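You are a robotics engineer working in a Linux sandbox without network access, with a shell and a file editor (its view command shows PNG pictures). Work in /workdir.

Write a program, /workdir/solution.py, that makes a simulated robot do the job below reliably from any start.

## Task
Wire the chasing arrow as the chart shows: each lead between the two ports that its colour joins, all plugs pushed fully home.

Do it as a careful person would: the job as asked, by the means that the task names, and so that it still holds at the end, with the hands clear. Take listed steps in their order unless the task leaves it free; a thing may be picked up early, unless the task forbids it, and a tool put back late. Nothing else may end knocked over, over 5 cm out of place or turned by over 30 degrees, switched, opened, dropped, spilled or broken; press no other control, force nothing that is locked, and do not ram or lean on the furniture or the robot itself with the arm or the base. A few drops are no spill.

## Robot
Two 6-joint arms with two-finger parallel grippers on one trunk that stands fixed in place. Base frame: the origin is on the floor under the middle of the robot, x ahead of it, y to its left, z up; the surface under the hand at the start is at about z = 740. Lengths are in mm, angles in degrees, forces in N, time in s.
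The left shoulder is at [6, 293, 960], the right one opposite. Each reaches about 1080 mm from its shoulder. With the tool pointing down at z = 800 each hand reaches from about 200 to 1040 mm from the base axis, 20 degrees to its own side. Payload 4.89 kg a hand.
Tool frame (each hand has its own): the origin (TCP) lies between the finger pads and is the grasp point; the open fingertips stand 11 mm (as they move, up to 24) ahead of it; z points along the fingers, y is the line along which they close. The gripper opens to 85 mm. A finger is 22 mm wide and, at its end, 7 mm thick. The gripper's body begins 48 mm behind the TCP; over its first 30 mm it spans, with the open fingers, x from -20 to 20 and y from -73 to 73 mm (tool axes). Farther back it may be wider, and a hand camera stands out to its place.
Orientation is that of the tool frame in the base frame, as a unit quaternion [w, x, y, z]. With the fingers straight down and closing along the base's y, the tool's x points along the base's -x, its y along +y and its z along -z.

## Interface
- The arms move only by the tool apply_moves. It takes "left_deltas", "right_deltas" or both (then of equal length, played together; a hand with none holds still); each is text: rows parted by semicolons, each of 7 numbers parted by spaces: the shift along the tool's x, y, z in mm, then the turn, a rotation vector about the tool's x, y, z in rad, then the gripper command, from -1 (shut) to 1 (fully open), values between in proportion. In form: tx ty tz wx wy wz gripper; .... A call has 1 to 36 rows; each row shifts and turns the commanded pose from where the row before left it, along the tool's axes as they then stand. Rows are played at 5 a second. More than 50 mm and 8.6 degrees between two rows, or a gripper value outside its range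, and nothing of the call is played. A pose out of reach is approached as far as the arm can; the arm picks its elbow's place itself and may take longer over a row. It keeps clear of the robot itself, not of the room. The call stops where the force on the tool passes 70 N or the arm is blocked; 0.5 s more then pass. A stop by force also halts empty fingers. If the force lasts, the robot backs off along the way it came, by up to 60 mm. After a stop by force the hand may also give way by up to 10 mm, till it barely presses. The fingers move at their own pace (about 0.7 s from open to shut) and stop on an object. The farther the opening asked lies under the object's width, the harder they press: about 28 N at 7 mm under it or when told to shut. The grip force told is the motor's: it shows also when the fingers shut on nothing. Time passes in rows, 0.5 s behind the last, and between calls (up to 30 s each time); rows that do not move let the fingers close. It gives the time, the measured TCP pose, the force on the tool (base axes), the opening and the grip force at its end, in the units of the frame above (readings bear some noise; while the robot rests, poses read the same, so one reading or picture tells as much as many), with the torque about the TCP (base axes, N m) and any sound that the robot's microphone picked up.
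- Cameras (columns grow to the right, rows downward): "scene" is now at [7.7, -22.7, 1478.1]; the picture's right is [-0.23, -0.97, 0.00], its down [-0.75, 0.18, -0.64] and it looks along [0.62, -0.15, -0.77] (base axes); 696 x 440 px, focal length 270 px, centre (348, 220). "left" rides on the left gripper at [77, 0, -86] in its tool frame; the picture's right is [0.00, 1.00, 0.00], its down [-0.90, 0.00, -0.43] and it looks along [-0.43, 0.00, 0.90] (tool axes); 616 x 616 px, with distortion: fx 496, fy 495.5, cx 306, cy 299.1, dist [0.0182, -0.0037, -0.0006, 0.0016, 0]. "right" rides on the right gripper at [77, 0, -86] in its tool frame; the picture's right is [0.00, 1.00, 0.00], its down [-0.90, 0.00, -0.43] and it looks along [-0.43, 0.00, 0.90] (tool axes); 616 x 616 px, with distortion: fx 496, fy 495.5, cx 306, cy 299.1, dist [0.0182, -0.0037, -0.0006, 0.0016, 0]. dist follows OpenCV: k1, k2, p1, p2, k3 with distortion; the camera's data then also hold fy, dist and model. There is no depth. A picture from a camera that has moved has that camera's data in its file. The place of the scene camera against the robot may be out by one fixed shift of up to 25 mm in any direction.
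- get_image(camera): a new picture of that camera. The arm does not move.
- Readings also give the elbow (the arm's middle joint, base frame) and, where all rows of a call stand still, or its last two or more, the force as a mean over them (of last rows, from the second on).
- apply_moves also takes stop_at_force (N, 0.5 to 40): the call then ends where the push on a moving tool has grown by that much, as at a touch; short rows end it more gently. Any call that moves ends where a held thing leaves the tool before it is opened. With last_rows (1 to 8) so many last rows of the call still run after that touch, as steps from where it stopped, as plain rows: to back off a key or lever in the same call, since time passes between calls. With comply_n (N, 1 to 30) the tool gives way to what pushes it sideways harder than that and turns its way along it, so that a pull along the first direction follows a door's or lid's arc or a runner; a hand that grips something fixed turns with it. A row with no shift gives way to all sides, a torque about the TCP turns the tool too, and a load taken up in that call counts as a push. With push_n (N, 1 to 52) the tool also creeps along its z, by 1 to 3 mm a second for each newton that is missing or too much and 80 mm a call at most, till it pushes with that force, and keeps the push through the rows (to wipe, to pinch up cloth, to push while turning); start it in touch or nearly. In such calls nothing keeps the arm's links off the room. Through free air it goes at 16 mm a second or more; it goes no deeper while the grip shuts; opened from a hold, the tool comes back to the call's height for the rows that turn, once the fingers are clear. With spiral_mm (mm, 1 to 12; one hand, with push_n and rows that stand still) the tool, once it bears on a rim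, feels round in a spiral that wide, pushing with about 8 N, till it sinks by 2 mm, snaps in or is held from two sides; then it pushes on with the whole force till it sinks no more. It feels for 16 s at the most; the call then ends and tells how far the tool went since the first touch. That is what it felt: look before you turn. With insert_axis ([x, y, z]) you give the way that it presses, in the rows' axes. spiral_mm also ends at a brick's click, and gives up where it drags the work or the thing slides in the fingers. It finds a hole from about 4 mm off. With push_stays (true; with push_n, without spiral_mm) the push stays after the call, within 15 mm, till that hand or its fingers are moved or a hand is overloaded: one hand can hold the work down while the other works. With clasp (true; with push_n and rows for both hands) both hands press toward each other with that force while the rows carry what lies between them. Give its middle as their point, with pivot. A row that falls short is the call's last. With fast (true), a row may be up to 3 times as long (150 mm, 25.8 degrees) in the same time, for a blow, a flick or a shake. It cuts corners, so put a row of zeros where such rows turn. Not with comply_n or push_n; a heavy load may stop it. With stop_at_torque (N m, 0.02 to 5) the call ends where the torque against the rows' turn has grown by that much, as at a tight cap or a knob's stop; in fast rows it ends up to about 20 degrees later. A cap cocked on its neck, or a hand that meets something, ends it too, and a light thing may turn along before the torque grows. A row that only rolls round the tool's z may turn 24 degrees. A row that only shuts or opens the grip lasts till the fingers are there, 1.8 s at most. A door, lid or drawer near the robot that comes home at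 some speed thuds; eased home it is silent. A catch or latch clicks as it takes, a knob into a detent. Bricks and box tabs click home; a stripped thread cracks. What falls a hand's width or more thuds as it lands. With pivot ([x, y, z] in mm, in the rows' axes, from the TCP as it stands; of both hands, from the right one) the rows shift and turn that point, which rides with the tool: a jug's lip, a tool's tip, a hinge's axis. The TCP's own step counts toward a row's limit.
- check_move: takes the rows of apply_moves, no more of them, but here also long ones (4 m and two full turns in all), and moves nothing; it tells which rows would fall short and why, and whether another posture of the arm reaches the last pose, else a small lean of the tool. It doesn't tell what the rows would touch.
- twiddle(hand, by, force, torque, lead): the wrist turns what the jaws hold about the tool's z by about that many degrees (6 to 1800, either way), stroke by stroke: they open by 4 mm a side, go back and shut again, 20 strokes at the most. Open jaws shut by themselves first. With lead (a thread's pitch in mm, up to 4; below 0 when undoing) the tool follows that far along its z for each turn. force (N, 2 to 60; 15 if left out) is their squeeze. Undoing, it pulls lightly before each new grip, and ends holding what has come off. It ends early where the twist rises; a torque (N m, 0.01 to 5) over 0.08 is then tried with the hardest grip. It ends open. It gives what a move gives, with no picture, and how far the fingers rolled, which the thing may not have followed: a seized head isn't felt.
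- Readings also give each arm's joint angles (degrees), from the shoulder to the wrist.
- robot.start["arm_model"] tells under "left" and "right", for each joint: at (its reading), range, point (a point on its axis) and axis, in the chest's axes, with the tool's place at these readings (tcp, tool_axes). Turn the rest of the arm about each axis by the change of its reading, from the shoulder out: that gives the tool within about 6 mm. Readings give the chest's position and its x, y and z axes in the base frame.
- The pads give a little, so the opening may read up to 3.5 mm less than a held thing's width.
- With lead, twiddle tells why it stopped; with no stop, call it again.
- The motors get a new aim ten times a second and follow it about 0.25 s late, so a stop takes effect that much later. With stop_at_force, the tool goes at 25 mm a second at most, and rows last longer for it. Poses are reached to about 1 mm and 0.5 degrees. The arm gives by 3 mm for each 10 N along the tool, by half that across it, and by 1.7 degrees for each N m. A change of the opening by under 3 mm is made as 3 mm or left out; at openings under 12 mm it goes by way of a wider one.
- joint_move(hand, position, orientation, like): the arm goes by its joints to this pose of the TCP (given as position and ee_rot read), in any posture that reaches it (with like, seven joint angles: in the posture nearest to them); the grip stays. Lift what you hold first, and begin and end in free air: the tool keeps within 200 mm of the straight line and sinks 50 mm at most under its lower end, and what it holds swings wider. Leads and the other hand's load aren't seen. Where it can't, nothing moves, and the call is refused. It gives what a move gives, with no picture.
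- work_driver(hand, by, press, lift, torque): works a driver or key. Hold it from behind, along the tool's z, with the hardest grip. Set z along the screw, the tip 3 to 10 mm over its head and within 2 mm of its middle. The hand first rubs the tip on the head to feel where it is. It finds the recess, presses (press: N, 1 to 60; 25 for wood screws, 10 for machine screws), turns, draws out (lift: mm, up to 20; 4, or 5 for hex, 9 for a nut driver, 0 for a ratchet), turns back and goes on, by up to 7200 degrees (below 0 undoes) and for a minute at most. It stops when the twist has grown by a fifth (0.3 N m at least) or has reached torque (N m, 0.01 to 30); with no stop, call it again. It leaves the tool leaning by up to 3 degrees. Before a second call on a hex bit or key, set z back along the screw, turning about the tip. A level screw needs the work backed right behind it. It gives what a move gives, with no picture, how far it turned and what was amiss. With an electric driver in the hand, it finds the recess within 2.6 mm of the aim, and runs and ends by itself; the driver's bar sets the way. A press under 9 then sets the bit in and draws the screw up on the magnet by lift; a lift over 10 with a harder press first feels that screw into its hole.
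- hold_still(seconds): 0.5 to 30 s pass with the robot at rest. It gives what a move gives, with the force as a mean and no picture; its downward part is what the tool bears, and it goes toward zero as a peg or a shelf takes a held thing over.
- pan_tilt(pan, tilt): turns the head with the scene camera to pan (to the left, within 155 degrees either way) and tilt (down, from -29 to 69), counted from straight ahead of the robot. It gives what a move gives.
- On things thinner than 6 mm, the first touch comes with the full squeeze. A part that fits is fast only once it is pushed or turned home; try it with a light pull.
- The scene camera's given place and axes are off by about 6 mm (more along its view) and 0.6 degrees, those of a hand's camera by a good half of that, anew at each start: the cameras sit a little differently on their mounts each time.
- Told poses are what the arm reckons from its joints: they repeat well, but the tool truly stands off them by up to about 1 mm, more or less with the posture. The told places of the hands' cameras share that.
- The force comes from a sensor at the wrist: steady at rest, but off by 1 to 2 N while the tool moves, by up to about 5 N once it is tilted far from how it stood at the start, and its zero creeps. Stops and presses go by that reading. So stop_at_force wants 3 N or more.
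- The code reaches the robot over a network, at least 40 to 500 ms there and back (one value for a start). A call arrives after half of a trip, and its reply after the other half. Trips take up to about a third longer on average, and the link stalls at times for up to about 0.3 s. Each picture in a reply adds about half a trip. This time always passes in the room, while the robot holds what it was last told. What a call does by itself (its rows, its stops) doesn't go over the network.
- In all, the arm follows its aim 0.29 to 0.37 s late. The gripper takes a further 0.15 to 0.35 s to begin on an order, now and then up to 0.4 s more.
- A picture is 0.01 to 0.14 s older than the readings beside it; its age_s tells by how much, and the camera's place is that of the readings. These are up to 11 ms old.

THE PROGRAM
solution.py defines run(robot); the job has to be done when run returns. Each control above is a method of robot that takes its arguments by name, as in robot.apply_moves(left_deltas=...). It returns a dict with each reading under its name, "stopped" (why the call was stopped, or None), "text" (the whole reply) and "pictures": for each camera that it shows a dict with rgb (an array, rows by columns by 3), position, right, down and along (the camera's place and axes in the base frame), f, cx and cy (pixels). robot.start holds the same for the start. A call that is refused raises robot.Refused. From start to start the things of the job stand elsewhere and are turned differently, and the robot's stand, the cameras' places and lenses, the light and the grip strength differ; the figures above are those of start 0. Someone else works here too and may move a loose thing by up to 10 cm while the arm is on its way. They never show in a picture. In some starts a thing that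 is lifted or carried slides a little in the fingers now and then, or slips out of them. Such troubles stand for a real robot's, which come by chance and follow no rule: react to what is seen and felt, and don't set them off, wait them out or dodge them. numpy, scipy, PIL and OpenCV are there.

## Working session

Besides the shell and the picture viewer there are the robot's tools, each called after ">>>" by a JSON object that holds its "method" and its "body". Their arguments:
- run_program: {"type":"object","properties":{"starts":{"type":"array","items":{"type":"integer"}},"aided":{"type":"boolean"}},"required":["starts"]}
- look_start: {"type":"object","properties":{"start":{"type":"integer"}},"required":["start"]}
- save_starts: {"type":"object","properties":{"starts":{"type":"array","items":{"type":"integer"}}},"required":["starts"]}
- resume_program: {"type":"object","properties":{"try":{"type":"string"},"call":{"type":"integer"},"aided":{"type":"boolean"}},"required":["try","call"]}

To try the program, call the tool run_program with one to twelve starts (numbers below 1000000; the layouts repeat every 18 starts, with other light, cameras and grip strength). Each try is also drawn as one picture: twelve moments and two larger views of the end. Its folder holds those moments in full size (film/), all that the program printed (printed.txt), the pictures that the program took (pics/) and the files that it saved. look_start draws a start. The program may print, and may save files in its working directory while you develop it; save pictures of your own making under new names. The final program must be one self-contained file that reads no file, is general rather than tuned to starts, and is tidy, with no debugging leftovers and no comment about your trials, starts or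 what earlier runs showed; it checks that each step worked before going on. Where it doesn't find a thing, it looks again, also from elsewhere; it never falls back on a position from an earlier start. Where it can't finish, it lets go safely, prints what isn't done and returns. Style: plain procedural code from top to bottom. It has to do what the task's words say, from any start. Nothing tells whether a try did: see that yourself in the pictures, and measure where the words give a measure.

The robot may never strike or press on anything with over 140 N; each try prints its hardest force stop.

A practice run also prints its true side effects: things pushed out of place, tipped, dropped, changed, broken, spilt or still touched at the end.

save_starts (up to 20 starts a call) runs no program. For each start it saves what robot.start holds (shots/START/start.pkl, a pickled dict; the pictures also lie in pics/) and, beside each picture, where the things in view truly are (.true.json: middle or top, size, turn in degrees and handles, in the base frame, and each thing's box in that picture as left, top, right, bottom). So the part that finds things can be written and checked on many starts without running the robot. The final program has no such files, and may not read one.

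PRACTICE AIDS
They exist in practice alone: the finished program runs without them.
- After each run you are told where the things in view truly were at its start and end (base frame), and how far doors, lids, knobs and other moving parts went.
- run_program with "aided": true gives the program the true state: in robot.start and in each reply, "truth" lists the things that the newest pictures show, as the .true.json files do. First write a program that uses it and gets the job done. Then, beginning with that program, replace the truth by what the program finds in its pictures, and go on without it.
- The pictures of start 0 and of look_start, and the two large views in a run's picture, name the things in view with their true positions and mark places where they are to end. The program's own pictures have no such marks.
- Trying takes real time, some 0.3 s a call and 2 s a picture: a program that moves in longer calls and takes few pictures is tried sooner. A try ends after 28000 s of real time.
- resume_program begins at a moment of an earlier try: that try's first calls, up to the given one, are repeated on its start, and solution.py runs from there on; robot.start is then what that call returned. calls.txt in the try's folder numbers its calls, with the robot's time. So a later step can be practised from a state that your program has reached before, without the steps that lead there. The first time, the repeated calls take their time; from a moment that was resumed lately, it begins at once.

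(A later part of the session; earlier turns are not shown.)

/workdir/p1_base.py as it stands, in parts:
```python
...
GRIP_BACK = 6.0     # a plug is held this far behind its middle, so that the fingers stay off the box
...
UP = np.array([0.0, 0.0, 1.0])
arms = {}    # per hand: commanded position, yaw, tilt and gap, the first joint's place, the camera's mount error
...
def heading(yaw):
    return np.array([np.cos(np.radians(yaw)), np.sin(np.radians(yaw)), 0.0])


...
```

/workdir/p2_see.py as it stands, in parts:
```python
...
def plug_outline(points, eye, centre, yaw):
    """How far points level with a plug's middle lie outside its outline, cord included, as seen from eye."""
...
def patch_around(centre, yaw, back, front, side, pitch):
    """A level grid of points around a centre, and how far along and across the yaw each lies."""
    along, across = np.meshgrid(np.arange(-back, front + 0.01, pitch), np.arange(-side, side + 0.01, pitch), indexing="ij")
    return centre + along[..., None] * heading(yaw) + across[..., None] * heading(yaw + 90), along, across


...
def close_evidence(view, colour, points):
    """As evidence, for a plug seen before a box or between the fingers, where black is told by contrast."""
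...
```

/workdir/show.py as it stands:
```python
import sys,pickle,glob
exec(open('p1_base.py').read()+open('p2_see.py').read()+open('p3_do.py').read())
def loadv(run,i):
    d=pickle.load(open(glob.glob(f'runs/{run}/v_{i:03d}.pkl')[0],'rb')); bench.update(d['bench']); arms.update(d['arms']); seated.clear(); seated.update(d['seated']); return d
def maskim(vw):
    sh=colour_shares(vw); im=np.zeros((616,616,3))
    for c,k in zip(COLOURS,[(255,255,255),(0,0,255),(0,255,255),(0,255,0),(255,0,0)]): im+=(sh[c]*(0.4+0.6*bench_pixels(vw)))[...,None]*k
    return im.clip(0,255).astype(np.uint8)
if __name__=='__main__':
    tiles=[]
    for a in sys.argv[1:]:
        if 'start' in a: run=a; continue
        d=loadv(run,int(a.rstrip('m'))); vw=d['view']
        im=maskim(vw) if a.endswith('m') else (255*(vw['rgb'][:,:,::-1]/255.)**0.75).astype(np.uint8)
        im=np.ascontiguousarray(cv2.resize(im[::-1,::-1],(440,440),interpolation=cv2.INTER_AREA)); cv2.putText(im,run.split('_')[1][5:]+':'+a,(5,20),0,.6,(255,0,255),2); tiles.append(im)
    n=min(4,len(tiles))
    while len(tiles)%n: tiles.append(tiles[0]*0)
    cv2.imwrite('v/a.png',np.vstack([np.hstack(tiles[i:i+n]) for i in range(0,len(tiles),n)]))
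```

>>> {"method": "run_program", "body": {"starts": [15,33,25,16,23,35], "aided": true}}

```text
start 15: the program ran to its end; ended at 691 s after 391 calls; force stops 0; side effects: none; picture: runs/023_start15/film.png
truly, at the start (base frame, mm): yellow lead middle [462.0, -268.0, 742.0]; yellow plug middle [420.0, -15.0, 746.0], turned 10.0 degrees; yellow plug middle [504.0, -520.0, 746.0], turned -171.0 degrees; blue lead middle [644.0, -383.0, 744.0]; blue plug middle [658.0, -133.0, 749.0], turned 11.0 degrees; blue plug middle [638.0, -636.0, 746.0], turned 179.0 degrees; red lead middle [612.0, -294.0, 743.0]; red plug middle [577.0, -44.0, 746.0], turned 2.0 degrees; red plug middle [674.0, -540.0, 746.0], turned -171.0 degrees; green lead middle [621.0, -294.0, 742.0]; green plug middle [667.0, -42.0, 746.0], turned -11.0 degrees; green plug middle [577.0, -547.0, 746.0], turned 173.0 degrees; black lead middle [556.0, 51.0, 742.0]; black plug middle [643.0, 103.0, 746.0], turned -86.0 degrees; black plug middle [650.0, 13.0, 746.0], turned -86.0 degrees; wiring chart middle [896.0, -15.0, 873.0], turned -90.0 degrees
truly, at the end (base frame, mm): yellow lead middle [617.0, -288.0, 758.0]; yellow plug middle [701.0, -86.0, 768.0], turned -89.0 degrees; yellow plug middle [701.0, -484.0, 768.0], turned -92.0 degrees; blue lead middle [590.0, -279.0, 753.0]; blue plug middle [701.0, -158.0, 769.0], turned -90.0 degrees; blue plug middle [701.0, -425.0, 768.0], turned -90.0 degrees; red lead middle [591.0, -205.0, 753.0]; red plug middle [701.0, -50.0, 768.0], turned -90.0 degrees; red plug middle [701.0, -365.0, 768.0], turned -90.0 degrees; green lead middle [573.0, -212.0, 750.0]; green plug middle [701.0, -122.0, 768.0], turned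 -90.0 degrees; green plug middle [701.0, -305.0, 768.0], turned -90.0 degrees; black lead middle [615.0, 75.0, 754.0]; black plug middle [701.0, 145.0, 768.0], turned -90.0 degrees
All ten plugs are home, as the chart shows.
end 690.9 calls 391 10

start 33: the program ran to its end; ended at 936 s after 477 calls; force stops 0; side effects: none; picture: runs/023_start33/film.png
truly, at the start (base frame, mm): yellow lead middle [462.0, -267.0, 742.0]; yellow plug middle [420.0, -15.0, 746.0], turned 10.0 degrees; yellow plug middle [504.0, -520.0, 746.0], turned -171.0 degrees; blue lead middle [644.0, -383.0, 744.0]; blue plug middle [658.0, -133.0, 749.0], turned 11.0 degrees; blue plug middle [638.0, -636.0, 746.0], turned 179.0 degrees; red lead middle [612.0, -293.0, 743.0]; red plug middle [577.0, -43.0, 746.0], turned 2.0 degrees; red plug middle [674.0, -540.0, 746.0], turned -171.0 degrees; green lead middle [621.0, -294.0, 742.0]; green plug middle [667.0, -41.0, 746.0], turned -10.0 degrees; green plug middle [577.0, -547.0, 746.0], turned 173.0 degrees; black lead middle [556.0, 51.0, 742.0]; black plug middle [643.0, 103.0, 746.0], turned -86.0 degrees; black plug middle [650.0, 13.0, 746.0], turned -86.0 degrees; wiring chart middle [897.0, -15.0, 873.0], turned -90.0 degrees
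truly, at the end (base frame, mm): yellow lead middle [620.0, -286.0, 760.0]; yellow plug middle [701.0, -86.0, 768.0], turned -90.0 degrees; yellow plug middle [701.0, -485.0, 768.0], turned -90.0 degrees; blue lead middle [582.0, -301.0, 752.0]; blue plug middle [701.0, -158.0, 768.0], turned -90.0 degrees; blue plug middle [701.0, -425.0, 768.0], turned -90.0 degrees; red lead middle [593.0, -209.0, 751.0]; red plug middle [701.0, -50.0, 768.0], turned -90.0 degrees; red plug middle [701.0, -365.0, 768.0], turned -90.0 degrees; green lead middle [573.0, -222.0, 750.0]; green plug middle [701.0, -122.0, 768.0], turned -90.0 degrees; green plug middle [701.0, -305.0, 768.0], turned -90.0 degrees; black lead middle [615.0, 75.0, 754.0]; black plug middle [701.0, 145.0, 768.0], turned -90.0 degrees; black plug middle [701.0, 5.0, 768.0], turned -90.0 degrees
All ten plugs are home, as the chart shows.
end 935.9 calls 477 10

start 25: the program ran to its end; ended at 546 s after 314 calls; force stops 0; side effects: none; picture: runs/023_start25/film.png
truly, at the start (base frame, mm): yellow lead middle [543.0, -53.0, 742.0]; yellow plug middle [485.0, 197.0, 746.0], turned 15.0 degrees; yellow plug middle [611.0, -299.0, 746.0], turned -163.0 degrees; blue lead middle [565.0, -196.0, 743.0]; blue plug middle [551.0, 53.0, 746.0], turned 16.0 degrees; blue plug middle [625.0, -435.0, 746.0], turned -153.0 degrees; red lead middle [634.0, -107.0, 742.0]; red plug middle [602.0, 147.0, 746.0], turned 8.0 degrees; red plug middle [667.0, -361.0, 746.0], turned -173.0 degrees; green lead middle [685.0, -111.0, 742.0]; green plug middle [652.0, 143.0, 746.0], turned 7.0 degrees; green plug middle [717.0, -365.0, 746.0], turned -173.0 degrees; black lead middle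 [614.0, 204.0, 742.0]; black plug middle [689.0, 258.0, 746.0], turned -71.0 degrees; black plug middle [718.0, 173.0, 746.0], turned -71.0 degrees
truly, at the end (base frame, mm): yellow lead middle [720.0, -185.0, 760.0]; yellow plug middle [801.0, 14.0, 768.0], turned -90.0 degrees; yellow plug middle [801.0, -385.0, 768.0], turned -90.0 degrees; blue lead middle [681.0, -192.0, 752.0]; blue plug middle [801.0, -58.0, 768.0], turned -90.0 degrees; blue plug middle [801.0, -325.0, 768.0], turned -90.0 degrees; red lead middle [691.0, -107.0, 751.0]; red plug middle [801.0, 50.0, 768.0], turned -90.0 degrees; red plug middle [801.0, -265.0, 768.0], turned -90.0 degrees; green lead middle [673.0, -114.0, 751.0]; green plug middle [801.0, -22.0, 768.0], turned -90.0 degrees; green plug middle [801.0, -205.0, 768.0], turned -90.0 degrees; black lead middle [717.0, 188.0, 754.0]; black plug middle [801.0, 245.0, 768.0], turned -90.0 degrees; black plug middle [801.0, 105.0, 768.0], turned -90.0 degrees
All ten plugs are home, as the chart shows.
end 545.6 calls 314 10

start 16: the program ran to its end; ended at 700 s after 396 calls; force stops 0; side effects: none; picture: runs/023_start16/film.png
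truly, at the start (base frame, mm): yellow lead middle [449.0, -177.0, 742.0]; yellow plug middle [459.0, 79.0, 746.0], turned -2.0 degrees; yellow plug middle [438.0, -433.0, 746.0], turned 178.0 degrees; blue lead middle [531.0, -231.0, 742.0]; blue plug middle [562.0, 24.0, 746.0], turned -6.0 degrees; blue plug middle [502.0, -485.0, 746.0], turned 173.0 degrees; red lead middle [614.0, -113.0, 742.0]; red plug middle [650.0, 141.0, 746.0], turned -7.0 degrees; red plug middle [576.0, -366.0, 746.0], turned 170.0 degrees; green lead middle [621.0, -225.0, 742.0]; green plug middle [679.0, 25.0, 746.0], turned -14.0 degrees; green plug middle [560.0, -474.0, 746.0], turned 162.0 degrees; black lead middle [490.0, 128.0, 742.0]; black plug middle [547.0, 195.0, 746.0], turned -55.0 degrees; black plug middle [598.0, 122.0, 746.0], turned -55.0 degrees; wiring chart middle [890.0, 103.0, 873.0], turned -90.0 degrees
truly, at the end (base frame, mm): yellow lead middle [620.0, -186.0, 761.0]; yellow plug middle [701.0, 14.0, 768.0], turned -90.0 degrees; yellow plug middle [701.0, -385.0, 768.0], turned -90.0 degrees; blue lead middle [581.0, -189.0, 751.0]; blue plug middle [701.0, -58.0, 768.0], turned -90.0 degrees; blue plug middle [701.0, -325.0, 768.0], turned -90.0 degrees; red lead middle [590.0, -105.0, 751.0]; red plug middle [701.0, 50.0, 768.0], turned -90.0 degrees; red plug middle [701.0, -265.0, 768.0], turned -90.0 degrees; green lead middle [572.0, -117.0, 752.0]; green plug middle [701.0, -22.0, 768.0], turned -90.0 degrees; green plug middle [701.0, -205.0, 768.0], turned -90.0 degrees; black lead middle [618.0, 190.0, 754.0]; black plug middle [701.0, 245.0, 768.0], turned -90.0 degrees; black plug middle [701.0, 105.0, 768.0], turned -90.0 degrees
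All ten plugs are home, as the chart shows.
end 699.5 calls 396 10

start 23: the program ran to its end; ended at 593 s after 340 calls; force stops 0; side effects: none; picture: runs/023_start23/film.png
truly, at the start (base frame, mm): yellow lead middle [588.0, 35.0, 742.0]; yellow plug middle [613.0, 290.0, 746.0], turned -5.0 degrees; yellow plug middle [563.0, -220.0, 746.0], turned 174.0 degrees; blue lead middle [636.0, -42.0, 742.0]; blue plug middle [668.0, 212.0, 746.0], turned -6.0 degrees; blue plug middle [606.0, -297.0, 746.0], turned 173.0 degrees; red lead middle [803.0, 16.0, 743.0]; red plug middle [845.0, 255.0, 746.0], turned 11.0 degrees; red plug middle [731.0, -219.0, 746.0], turned -175.0 degrees; green lead middle [791.0, -83.0, 742.0]; green plug middle [783.0, 173.0, 746.0], turned 0.0 degrees; green plug middle [805.0, -339.0, 746.0], turned -177.0 degrees; black lead middle [629.0, 338.0, 742.0]; black plug middle [719.0, 353.0, 746.0], turned -97.0 degrees; black plug middle [708.0, 264.0, 746.0], turned -97.0 degrees
truly, at the end (base frame, mm): yellow lead middle [770.0, -84.0, 760.0]; yellow plug middle [851.0, 114.0, 768.0], turned -90.0 degrees; yellow plug middle [851.0, -285.0, 768.0], turned -90.0 degrees; blue lead middle [731.0, -97.0, 752.0]; blue plug middle [851.0, 42.0, 768.0], turned -90.0 degrees; blue plug middle [851.0, -225.0, 768.0], turned -90.0 degrees; red lead middle [740.0, -5.0, 750.0]; red plug middle [851.0, 150.0, 768.0], turned -90.0 degrees; red plug middle [851.0, -165.0, 768.0], turned -90.0 degrees; green lead middle [724.0, -15.0, 751.0]; green plug middle [851.0, 78.0, 768.0], turned -90.0 degrees; green plug middle [851.0, -105.0, 768.0], turned -90.0 degrees; black lead middle [767.0, 288.0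, 754.0]; black plug middle [851.0, 345.0, 768.0], turned -90.0 degrees; black plug middle [851.0, 205.0, 768.0], turned -90.0 degrees
All ten plugs are home, as the chart shows.
end 592.8 calls 340 10

start 35: the program ran to its end; ended at 624 s after 368 calls; force stops 0; side effects: none; picture: runs/023_start35/film.png
truly, at the start (base frame, mm): yellow lead middle [576.0, -103.0, 742.0]; yellow plug middle [559.0, 153.0, 746.0], turned 4.0 degrees; yellow plug middle [595.0, -358.0, 746.0], turned -176.0 degrees; blue lead middle [767.0, -166.0, 742.0]; blue plug middle [747.0, 83.0, 746.0], turned -7.0 degrees; blue plug middle [787.0, -411.0, 746.0], turned 164.0 degrees; red lead middle [672.0, 8.0, 742.0]; red plug middle [663.0, 265.0, 746.0], turned 3.0 degrees; red plug middle [683.0, -248.0, 746.0], turned -178.0 degrees; green lead middle [776.0, -39.0, 743.0]; green plug middle [765.0, 214.0, 746.0], turned -1.0 degrees; green plug middle [748.0, -287.0, 746.0], turned 163.0 degrees; black lead middle [661.0, 411.0, 742.0]; black plug middle [755.0, 448.0, 746.0], turned -95.0 degrees; black plug middle [748.0, 358.0, 746.0], turned -95.0 degrees; wiring chart middle [993.0, 202.0, 873.0], turned -91.0 degrees
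truly, at the end (base frame, mm): yellow lead middle [718.0, -88.0, 759.0]; yellow plug middle [801.0, 114.0, 768.0], turned -89.0 degrees; yellow plug middle [801.0, -285.0, 768.0], turned -90.0 degrees; blue lead middle [692.0, -75.0, 753.0]; blue plug middle [801.0, 42.0, 768.0], turned -90.0 degrees; blue plug middle [801.0, -225.0, 768.0], turned -90.0 degrees; red lead middle [690.0, -3.0, 753.0]; red plug middle [801.0, 150.0, 768.0], turned -90.0 degrees; red plug middle [801.0, -165.0, 768.0], turned -90.0 degrees; green lead middle [673.0, -9.0, 749.0]; green plug middle [801.0, 78.0, 768.0], turned -90.0 degrees; green plug middle [801.0, -105.0, 768.0], turned -90.0 degrees; black lead middle [715.0, 275.0, 753.0]; black plug middle [801.0, 345.0, 768.0], turned -90.0 degrees; black plug middle [801.0, 205.0, 768.0], turned -90.0 degrees
All ten plugs are home, as the chart shows.
end 623.7 calls 368 10
```

```bash
cd /workdir; python3 rep.py '023_*' | cut -c1-190 | grep -v "^All"; grep -h " press " runs/023_start25/log.txt | cut -d' ' -f5- | tr '\n' ';'
```

```text
023_start15 All ten plugs are home, as the chart shows.
end 690.9 calls 391 10 {'C': 3, 'RC': 1, 'SQ': 10, 'B': 2} gaps -0.74 0.39
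  93 #62 v4 survey 2 views, 10/10 plugs, worst 0.68
  108 #69 v5 take left s=R100 True tip -0.7 gap 11.9 F 33.4
  123 #78 v7 survey 2 views, 10/10 plugs, worst 0.77
  153 #93 v10 survey 2 views, 10/10 plugs, worst 0.77
023_start16 All ten plugs are home, as the chart shows.
end 699.5 calls 396 10 {'C': 2, 'B': 5, 'SQ': 10} gaps -0.64 0.86
023_start23 All ten plugs are home, as the chart shows.
end 592.8 calls 340 10 {'B': 3, 'SQ': 10} gaps -0.49 0.38
023_start25 All ten plugs are home, as the chart shows.
end 545.6 calls 314 10 {'SQ': 10, 'B': 1} gaps -0.6 0.4
023_start33 All ten plugs are home, as the chart shows.
end 935.9 calls 477 10 {'C': 2, 'RC': 1, 'pin': 2, 'B': 4, 'SQ': 12} gaps -0.49 0.4
  106 #62 v4 survey 2 views, 10/10 plugs, worst 0.75
  123 #69 v5 take left s=R100 True tip 0.2 gap 11.6 F 43.7
  165 #92 v13 survey 8 views, 9/10 plugs, worst 0.94
  188    #102 left STOP: the force on the tool changed by as much as was asked; the c | heard None [587.4, -131.4, 787.8] F [-0.8, -0.9, 0.8] gap 3.2 44.1 []
  216 #116 v17 take right s=pin False tip 85.4 gap 16.0 F 0.0
  238 #127 v20 take right s=pin False tip 86.0 gap 16.0 F 0.0
  271 #144 v25 survey 2 views, 10/10 plugs, worst 0.77
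  319 #168 v30 survey 2 views, 9/9 plugs, worst 0.77
  348 #182 v33 survey 2 views, 9/9 plugs, worst 0.78
  399 #206 v38 survey 2 views, 8/8 plugs, worst 0.75
  528 #267 v51 survey 2 views, 6/6 plugs, worst 0.84
  585 #290 v56 sits_well [-12.0, 2.5] False true ahead 6.0 side -0.3 drop 20.3 (exp 19.9) tilt 90 dyaw -0
  599 #297 v57 look_at_port ('C', 'blue') None true [651.0, -425.0, 746.0] -86.0 90 port [715.1, -424.2, 768.3]
  908 #456 v89 press True None depth -0.3 F [12, 15, 22, 25, 28]
023_start35 All ten plugs are home, as the chart shows.
end 623.7 calls 368 10 {'B': 2, 'SQ': 10, 'C': 2} gaps -0.51 0.51
  85 #59 v5 find_holds l green u,v [-49.67, 9.14] yaw 89 m 0.97 cov 0 -> []
  94 #64 v8 find_holds l green u,v [-49.88, 9.49] yaw 89 m 0.97 cov 0 -> []
  538 #310 v61 survey 2 views, 1/1 plugs, worst 0.84
True snap depth 1.4 F [5, 8, 10, 16, 20];True snap depth 0.8 F [6, 9, 14, 18, 21];True snap depth 0.4 F [5, 8, 12, 16, 22];True snap depth 1.0 F [4, 8, 10, 17, 21];True snap depth 0.7 F [5, 9, 12, 18, 21];True snap depth 0.4 F [0, 7, 11, 13, 20];True snap depth 0.9 F [5, 8, 10, 16, 20];True snap depth 0.7 F [6, 9, 11, 16, 20];True snap depth 0.5 F [0, 8, 12, 17, 20];True snap depth 0.6 F [5, 8, 13, 17, 20];
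```

```bash
cd /workdir && sed -n '/#102/,/#129/p' runs/023_start33/log.txt | cut -c1-170; grep -A3 -B3 "#456" runs/023_start33/log.txt | cut -c1-150; grep "('2'\|('IN'\|('1'" runs/023_start33/log.txt | head -3 | cut -c1-100; python3 show.py 023_start35 3 5 5m 023_start33 17 20 56 56m 89
```

```text
188    #102 left STOP: the force on the tool changed by as much as was asked; the c | heard None [587.4, -131.4, 787.8] F [-0.8, -0.9, 0.8] gap 3.2 44.1 []
198 #108 v16 survey 2 views, 10/10 plugs, worst 0.93
202 #110 v17 find_holds r red u,v [-65.71, -605.49] yaw -54 m 0.97 cov 0 -> ['pin', 'R60', 'R100', 'R140', 'R180']
216 #116 v17 take right s=pin False tip 85.4 gap 16.0 F 0.0
219 #119 v19 survey 2 views, 10/10 plugs, worst 0.93
224 #121 v20 find_holds r red u,v [-65.41, -605.35] yaw -52 m 0.97 cov 0 -> ['pin', 'R60', 'R100', 'R140', 'R180']
238 #127 v20 take right s=pin False tip 86.0 gap 16.0 F 0.0
241 #130 v22 survey 2 views, 10/10 plugs, worst 0.93
246 #132 v23 find_holds r blue u,v [-79.19, -625.44] yaw -84 m 0.96 cov 0 -> ['B', 90, 'pin', 125, 150, 'R60', 'R100', 'R140', 'R180']
257 #136 v23 take right s=B True tip 4.9 gap 12.0 F 43.8
257 #136 v23 clear_spot [-124.0, -634.0]
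271 #144 v25 survey 2 views, 10/10 plugs, worst 0.77
276 #146 v26 find_holds l green u,v [-91.09, -36.43] yaw 72 m 0.97 cov 0 -> ['SQ', 'B', 'B', 'B', 45, 'R60', 'R100', 'R140', 'R180']
286 #150 v26 take left s=SQ True tip 3.0 gap 12.0 F 43.6
294 #153 v27 sits_well [0.75, 2.25] True true ahead 6.8 side -0.5 drop 20.6 (exp 21.0) tilt 89 dyaw -0
301    #157 left STOP: None | heard snap [694.4, -121.7, 789.0] F [-11.4, 2.3, 1.5] gap 12.0 44.1 []
310 #161 v27 press True snap depth -0.7 F [8, 11, 16, 19, 26]
315 #165 v28 look_at_port ('3', 'green') 0.3 true [701.0, -122.0, 768.0] -90.0 90 port [714.7, -122.0, 767.6]
319 #168 v30 survey 2 views, 9/9 plugs, worst 0.77
323 #170 v31 find_holds r red u,v [-58.35, -612.55] yaw -66 m 0.97 cov 0 -> ['SQ', 'B', 'B', 'B', 45, 70, 95, 120, 'pin', 145, 'R60', 'R100', 'R140', 'R180']
333 #174 v31 take right s=B True tip 1.6 gap 12.0 F 43.5
333 #174 v31 clear_spot [-80.0, -568.0]
348 #182 v33 survey 2 views, 9/9 plugs, worst 0.78
353 #184 v34 find_holds r red u,v [-78.11, -571.16] yaw -54 m 0.97 cov 0 -> ['SQ', 'B', 'B', 'B', 'pin', 380, 'R60', 'R100', 'R140', 'R180']
363 #188 v34 take right s=SQ True tip 3.2 gap 12.0 F 43.9
375 #191 v35 sits_well [0.5, 1.25] True true ahead 5.1 side 0.0 drop 20.6 (exp 21.2) tilt 90 dyaw -0
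382    #195 right STOP: None | heard snap [695.5, -364.6, 789.2] F [-8.1, 0.7, 1.1] gap 12.0 43.9 []
391 #199 v35 press True snap depth 0.3 F [6, 8, 12, 16, 20]
396 #203 v36 look_at_port ('B', 'red') -0.2 true [701.0, -365.0, 768.0] -90.0 90 port [715.3, -364.4, 768.2]
399 #206 v38 survey 2 views, 8/8 plugs, worst 0.75
404 #208 v39 find_holds r blue u,v [-121.68, -631.14] yaw -86 m 0.98 cov 0 -> ['B', 'B', 'B', 45, 'pin', 135, 160, 'R60', 'R100', 'R140', 'R180']
414 #212 v39 take right s=B True tip 1.6 gap 12.0 F 44.0
414 #212 v39 clear_spot [-166.0, -622.0]
429 #220 v41 survey 2 views, 8/8 plugs, worst 0.92
435 #222 v42 find_holds l red u,v [-133.34, -53.44] yaw 107 m 0.97 cov 0 -> ['SQ', 'B', 'B', 'B', 45, 70, 'pin', 135, 'R60', 'R100', 'R140', 'R180']
446 #226 v42 take left s=SQ True tip 3.2 gap 12.0 F 44.0
452 #229 v43 sits_well [0.25, 1.25] True true ahead 6.1 side -0.3 drop 20.8 (exp 21.2) tilt 90 dyaw 1
460    #233 left STOP: None | heard snap [695.1, -49.5, 789.0] F [-10.0, 1.6, 0.5] gap 12.0 43.9 []
468 #237 v43 press True snap depth 0.1 F [5, 10, 13, 16, 23]
473 #241 v44 look_at_port ('1', 'red') -0.22 true [701.0, -50.0, 768.0] -90.0 90 port [714.6, -49.6, 767.5]
477 #244 v46 survey 2 views, 7/7 plugs, worst 0.86
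481 #246 v47 find_holds r green u,v [-136.41, -535.81] yaw -81 m 0.97 cov 0 -> ['SQ', 'B', 'B', 'B', 45, 70, 'pin', 'R60', 'R100', 'R140', 'R180']
492 #250 v47 take right s=SQ True tip 3.3 gap 12.0 F 43.9
505 #253 v48 sits_well [0.75, 2.0] True true ahead 6.0 side 0.2 drop 20.7 (exp 21.3) tilt 90 dyaw -0
512    #257 right STOP: None | heard snap [695.5, -304.5, 789.3] F [-12.4, -0.7, -0.7] gap 12.0 44.0 []
519 #260 v48 press True snap depth -0.1 F [0, 7, 12, 16, 19]
525 #264 v49 look_at_port ('A', 'green') 0.2 true [701.0, -305.0, 768.0] -90.0 90 port [715.2, -304.5, 768.4]
528 #267 v51 survey 2 views, 6/6 plugs, worst 0.84
533 #269 v52 find_holds l blue u,v [-152.0, -113.36] yaw 95 m 0.88 cov 0 -> ['B', 'B', 'B', 85, 110, 'pin', 135, 160, 'R60', 'R100', 'R140', 'R180']
543 #273 v52 take left s=B True tip 6.1 gap 12.0 F 43.8
543 #273 v52 clear_spot [-196.0, -104.0]
558 #281 v54 survey 2 views, 6/6 plugs, worst 0.95
563 #283 v55 find_holds r blue u,v [-166.17, -603.76] yaw -94 m 0.97 cov 0 -> ['SQ', 'B', 'B', 'B', 45, 70, 95, 120, 'pin', 145, 170, 195, 'R60', 'R100', 'R140', 'R180']
574 #287 v55 take right s=SQ True tip 1.9 gap 12.0 F 44.4
585 #290 v56 sits_well [-12.0, 2.5] False true ahead 6.0 side -0.3 drop 20.3 (exp 19.9) tilt 90 dyaw -0
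585 #290 v56 clear_spot [-80.0, -430.0]
599 #297 v57 look_at_port ('C', 'blue') None true [651.0, -425.0, 746.0] -86.0 90 port [715.1, -424.2, 768.3]
602 #300 v59 survey 2 views, 6/6 plugs, worst 0.94
607 #302 v60 find_holds r blue u,v [-63.4, -430.74] yaw 4 m 0.97 cov 0 -> ['SQ', 'B', 'B', 'B', 45, 70, 95, 120, 'pin', 145, 220, 245, 'R60', 'R100', 'R140', 'R180']
617 #306 v60 take right s=SQ True tip 2.9 gap 12.0 F 44.0
628    #312 right STOP: None | heard snap [695.9, -424.7, 789.0] F [-8.2, -1.7, -1.3] gap 12.0 43.8 []
637 #316 v60 press True snap depth 1.0 F [4, 8, 11, 16, 20]
642 #320 v61 look_at_port ('C', 'blue') -0.49 true [701.0, -425.0, 768.0] -90.0 89 port [715.1, -424.2, 768.3]
646 #323 v63 survey 2 views, 5/5 plugs, worst 0.94
651 #325 v64 find_holds l blue u,v [-201.88, -68.21] yaw 105 m 0.97 cov 0 -> ['SQ', 'B', 'B', 'B', 45, 'pin', 170, 230, 255, 'R60', 'R100', 'R140', 'R180']
661 #329 v64 take left s=SQ True tip 2.5 gap 12.0 F 44.0
672 #332 v65 sits_well [0.25, 1.5] True true ahead 6.7 side 0.1 drop 20.2 (exp 20.5) tilt 90 dyaw -0
679    #336 left STOP: None | heard snap [695.0, -157.5, 788.5] F [-8.2, 1.2, 1.4] gap 12.0 44.0 []
688 #340 v65 press True snap depth 0.2 F [6, 8, 12, 15, 22]
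693 #344 v66 look_at_port ('4', 'blue') 0.27 true [701.0, -158.0, 768.0] -90.0 90 port [714.7, -158.0, 767.6]
697 #347 v68 survey 2 views, 4/4 plugs, worst 0.93
701 #349 v69 find_holds r yellow u,v [-211.05, -525.2] yaw -81 m 0.97 cov 0 -> ['SQ', 'B', 'B', 'B', 45, 70, 95, 120, 'pin', 145, 170, 195, 'R60', 'R100', 'R140', 'R180']
712 #353 v69 take right s=SQ True tip 2.3 gap 12.0 F 43.5
722 #356 v70 sits_well [1.0, 2.0] True true ahead 6.3 side -0.3 drop 20.0 (exp 20.3) tilt 90 dyaw -0
729    #360 right STOP: None | heard snap [695.2, -484.6, 787.9] F [-9.3, -1.3, 1.6] gap 12.0 44.5 []
738 #364 v70 press True snap depth -0.1 F [6, 9, 14, 17, 24]
743 #368 v71 look_at_port ('D', 'yellow') -0.13 true [701.0, -485.0, 768.0] -90.0 90 port [715.0, -484.0, 768.1]
746 #371 v73 survey 2 views, 3/3 plugs, worst 0.93
752 #373 v74 find_holds l yellow u,v [-276.98, -92.89] yaw 106 m 0.97 cov 0 -> ['SQ', 'B', 'B', 'B', 45, 70, 95, 120, 'pin', 'R60', 'R100', 'R140', 'R180']
762 #377 v74 take left s=SQ True tip 3.5 gap 12.0 F 43.9
774 #380 v75 sits_well [0.75, 1.5] True true ahead 6.6 side -0.3 drop 21.3 (exp 21.5) tilt 90 dyaw -0
782    #384 left STOP: None | heard snap [694.6, -85.6, 789.4] F [-13.3, 2.1, -1.3] gap 12.0 44.0 []
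789 #387 v75 press True snap depth -0.4 F [0, 7, 13, 17, 20]
794 #391 v76 look_at_port ('2', 'yellow') 0.34 true [701.0, -86.0, 768.0] -90.0 90 port [714.6, -85.9, 767.6]
798 #394 v78 survey 2 views, 2/2 plugs, worst 0.93
802 #396 v79 find_holds l black u,v [-65.32, 7.45] yaw 5 m 0.93 cov 0 -> ['SQ', 'B', 'B', 'B', 45, 70, 95, 120, 'pin', 145, 170, 195, 'R60', 'R100', 'R140', 'R180']
812 #400 v79 take left s=SQ True tip 2.3 gap 12.0 F 44.0
816 #403 v80 sits_well [-1.5, 0.75] True true ahead 5.7 side 0.0 drop 20.5 (exp 20.3) tilt 90 dyaw 1
824    #407 left STOP: None | heard snap [695.5, 5.4, 788.3] F [-8.5, -0.3, 2.3] gap 12.0 43.9 []
833 #411 v80 press True snap depth 1.0 F [6, 8, 12, 16, 19]
838 #415 v81 look_at_port ('IN', 'black') 0.1 true [701.0, 5.0, 768.0] -90.0 90 port [714.4, 5.4, 767.8]
841 #418 v83 survey 2 views, 1/1 plugs, worst 0.95
845 #420 v84 find_holds l black u,v [-70.99, 96.34] yaw 11 m 0.93 cov 0 -> ['SQ', 'B', 'B', 'B', 45, 70, 95, 120, 'pin', 145, 170, 195, 'R60', 'R100', 'R140', 'R180']
855 #424 v84 take left s=SQ True tip 3.2 gap 12.0 F 43.7
861 #427 v85 sits_well [-0.75, 1.5] True true ahead 6.0 side 0.1 drop 20.7 (exp 21.2) tilt 90 dyaw -0
868    #431 left STOP: None | heard snap [695.5, 145.4, 789.2] F [-9.3, -1.1, 0.9] gap 12.0 43.8 []
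877 #435 v85 press True snap depth 0.8 F [6, 9, 13, 16, 23]
882 #439 v86 look_at_port ('OUT', 'black') 0.38 true [701.0, 145.0, 768.0] -90.0 90 port [714.4, 145.5, 767.6]
884 #441 v87 look_at_port ('OUT', 'black') 0.16 true [701.0, 145.0, 768.0] -90.0 90 port [714.4, 145.5, 767.6]
887 #443 v88 look_at_port ('IN', 'black') 0.17 true [701.0, 5.0, 768.0] -90.0 90 port [714.4, 5.4, 767.8]
889 #445 v89 look_at_port ('1', 'red') 0.4 true [701.0, -51.0, 768.0] -87.0 90 port [714.6, -49.6, 767.5]
897 #449 v89 take left s=SQ True tip 24.4 gap 12.0 F 43.5
908 #456 v89 press True None depth -0.3 F [12, 15, 22, 25, 28]
913 #460 v90 look_at_port ('1', 'red') -0.09 true [701.0, -50.0, 768.0] -90.0 90 port [714.6, -49.6, 767.5]
915 #462 v91 look_at_port ('2', 'yellow') 0.25 true [701.0, -86.0, 768.0] -90.0 90 port [714.6, -85.9, 767.6]
917 #464 v92 look_at_port ('3', 'green') 0.39 true [701.0, -122.0, 768.0] -90.0 90 port [714.7, -122.0, 767.6]
919 #466 v93 look_at_port ('4', 'blue') 0.18 true [701.0, -158.0, 768.0] -90.0 90 port [714.7, -158.0, 767.6]
924 #469 v94 look_at_port ('A', 'green') 0.14 true [701.0, -305.0, 768.0] -90.0 90 port [715.2, -304.5, 768.4]
926 #471 v95 look_at_port ('B', 'red') 0.1 true [701.0, -365.0, 768.0] -90.0 90 port [715.3, -364.4, 768.2]
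928 #473 v96 look_at_port ('C', 'blue') -0.07 true [701.0, -425.0, 768.0] -90.0 90 port [715.1, -424.2, 768.3]
930 #475 v97 look_at_port ('D', 'yellow') -0.33 true [701.0, -485.0, 768.0] -90.0 90 port [715.0, -484.0, 768.1]
887 #443 v88 look_at_port ('IN', 'black') 0.17 true [701.0, 5.0, 768.0] -90.0 90 port [714.4, 5.4, 767.8]
889 #445 v89 look_at_port ('1', 'red') 0.4 true [701.0, -51.0, 768.0] -87.0 90 port [714.6, -49.6, 767.5]
897 #449 v89 take left s=SQ True tip 24.4 gap 12.0 F 43.5
908 #456 v89 press True None depth -0.3 F [12, 15, 22, 25, 28]
913 #460 v90 look_at_port ('1', 'red') -0.09 true [701.0, -50.0, 768.0] -90.0 90 port [714.6, -49.6, 767.5]
915 #462 v91 look_at_port ('2', 'yellow') 0.25 true [701.0, -86.0, 768.0] -90.0 90 port [714.6, -85.9, 767.6]
917 #464 v92 look_at_port ('3', 'green') 0.39 true [701.0, -122.0, 768.0] -90.0 90 port [714.7, -122.0, 767.6]
473 #241 v44 look_at_port ('1', 'red') -0.22 true [701.0, -50.0, 768.0] -90.0 90 port [714.6, -49.6,
794 #391 v76 look_at_port ('2', 'yellow') 0.34 true [701.0, -86.0, 768.0] -90.0 90 port [714.6, -85.
838 #415 v81 look_at_port ('IN', 'black') 0.1 true [701.0, 5.0, 768.0] -90.0 90 port [714.4, 5.4, 76
```

View /workdir/v/a.png

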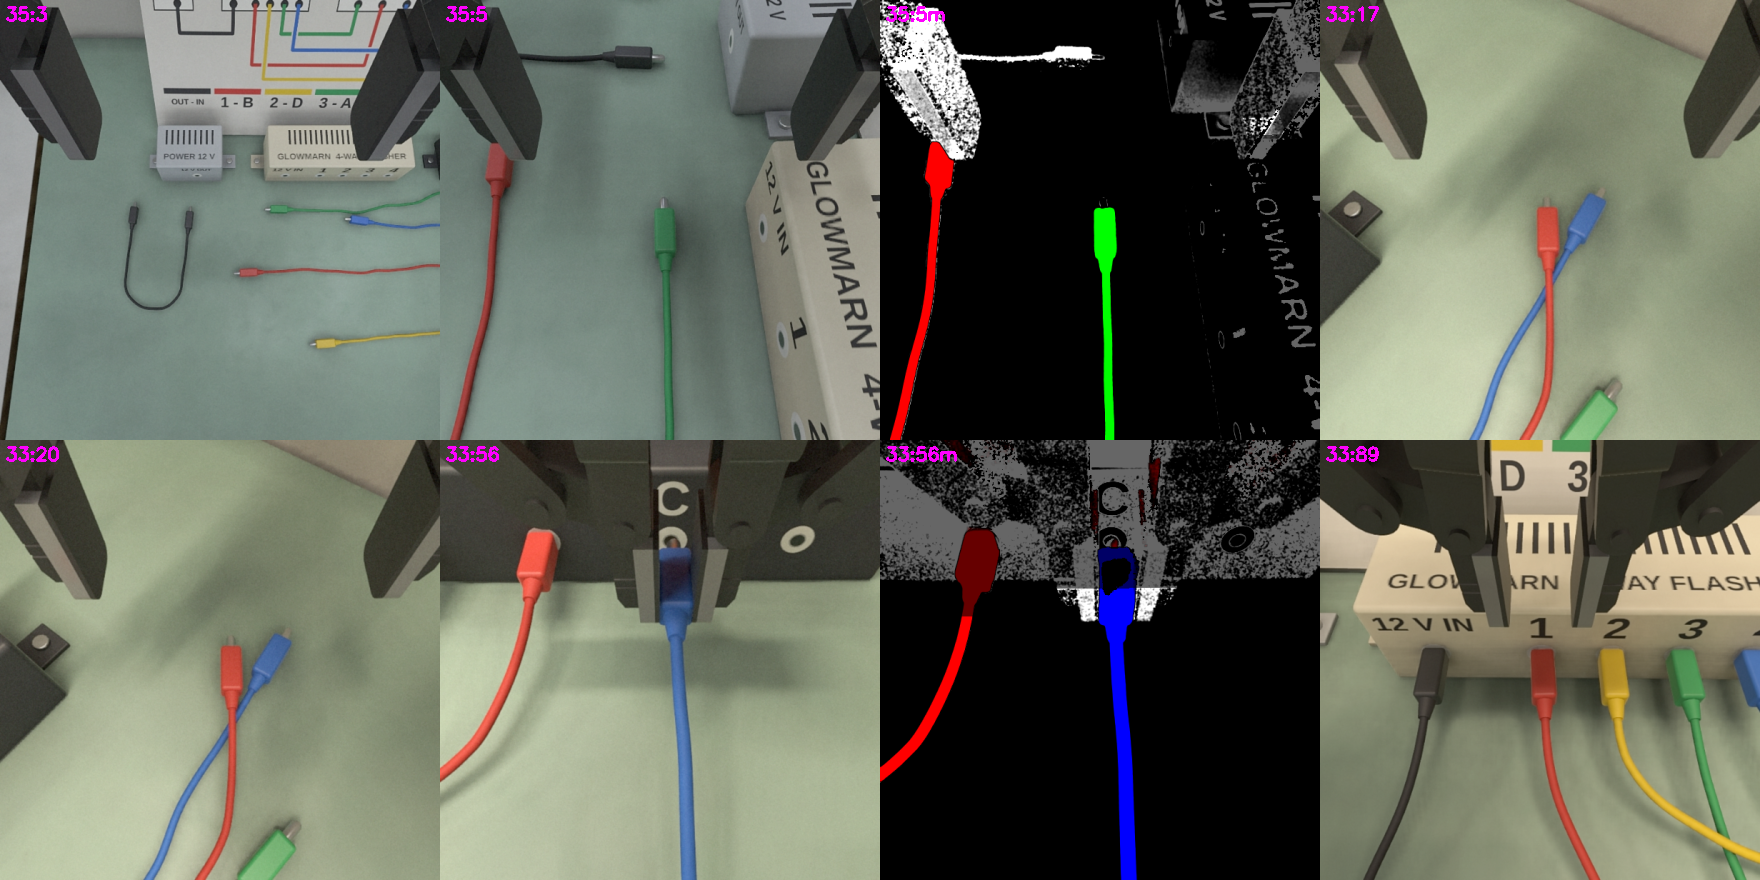

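```bash
cd /workdir && cat > t_held.py <<'EOF'
from show import *
import re
def shift2(view, colour, centre, yaw, start, end, side):
    points, along, across = patch_around(centre, yaw, 30, 30, side, 0.4)
    own = ndimage.grey_closing(close_evidence(view, colour, points)[0], (55, 1))
    shifts = np.arange(-12, 12.01, 0.25)
    w=(np.abs(across) > 2)&(along>start)&(along<end)
    misses = [np.average((np.clip(0.5 - plug_outline(points, view["at"], centre + shift * heading(yaw), yaw), 0, 1) - own) ** 2, weights=w) for shift in shifts]
    return shifts[np.argmin(misses)]
res={}
for run in sorted(glob.glob('runs/'+sys.argv[1])):
    col=None
    for l in open(run+'/log.txt'):
        if 'find_holds' in l: col=l.split()[5]
        m=re.search(r'v(\d+) sits_well \[(\S+), (\S+)\].*ahead (\S+) side \S+ drop (\S+) \(exp (\S+)\) tilt (\d+)',l)
        if m:
            d=loadv(run[5:],int(m[1])); v=d['view']; yaw=arms[d['hand']]['yaw']; c=v['tool'][0]+GRIP_BACK*heading(yaw)-float(m[6])*UP
            f,b=shift2(v,col,c,yaw,6,30,4),shift2(v,col,c,yaw,-30,-4,5)
            e=float(m[4])-6+0.8*(float(m[6])-float(m[5]))
            res.setdefault(col,[]).append((float(m[2])-e,float(m[3])-e,f-e,b-e,b-f,int(m[7])))
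for c,r in res.items():
    r=np.array(r); print(c,len(r),' '.join('%s %.1f..%.1f (%.1f)'%(n,r[:,i].min(),r[:,i].max(),np.median(r[:,i])) for i,n in enumerate(['oldf','oldb','f','b','b-f','tilt'])))
EOF
python3 t_held.py '023_*'
```

```text
blue 12 oldf -11.7..2.0 (-0.1) oldb 0.4..2.8 (1.8) f -1.1..11.1 (9.5) b 0.4..2.8 (1.8) b-f -9.2..1.5 (-8.0) tilt 87.0..90.0 (90.0)
green 11 oldf -1.4..1.6 (0.3) oldb 0.3..2.4 (1.5) f -1.4..11.1 (9.5) b 0.3..2.4 (1.5) b-f -8.8..1.8 (-7.5) tilt 89.0..90.0 (90.0)
red 12 oldf -1.3..1.8 (0.9) oldb -0.3..2.4 (1.7) f -1.3..12.0 (10.5) b -0.3..2.4 (1.7) b-f -9.8..1.0 (-9.0) tilt 89.0..93.0 (90.0)
yellow 12 oldf -1.4..1.9 (0.5) oldb -0.7..2.9 (1.5) f 0.4..11.1 (9.3) b -0.7..2.9 (1.5) b-f -9.5..0.8 (-8.0) tilt 90.0..92.0 (90.0)
black 12 oldf -1.2..1.6 (0.0) oldb 1.0..3.9 (2.2) f -1.4..1.5 (-0.2) b 0.7..3.6 (2.1) b-f 1.8..2.8 (2.2) tilt 90.0..90.0 (90.0)
```

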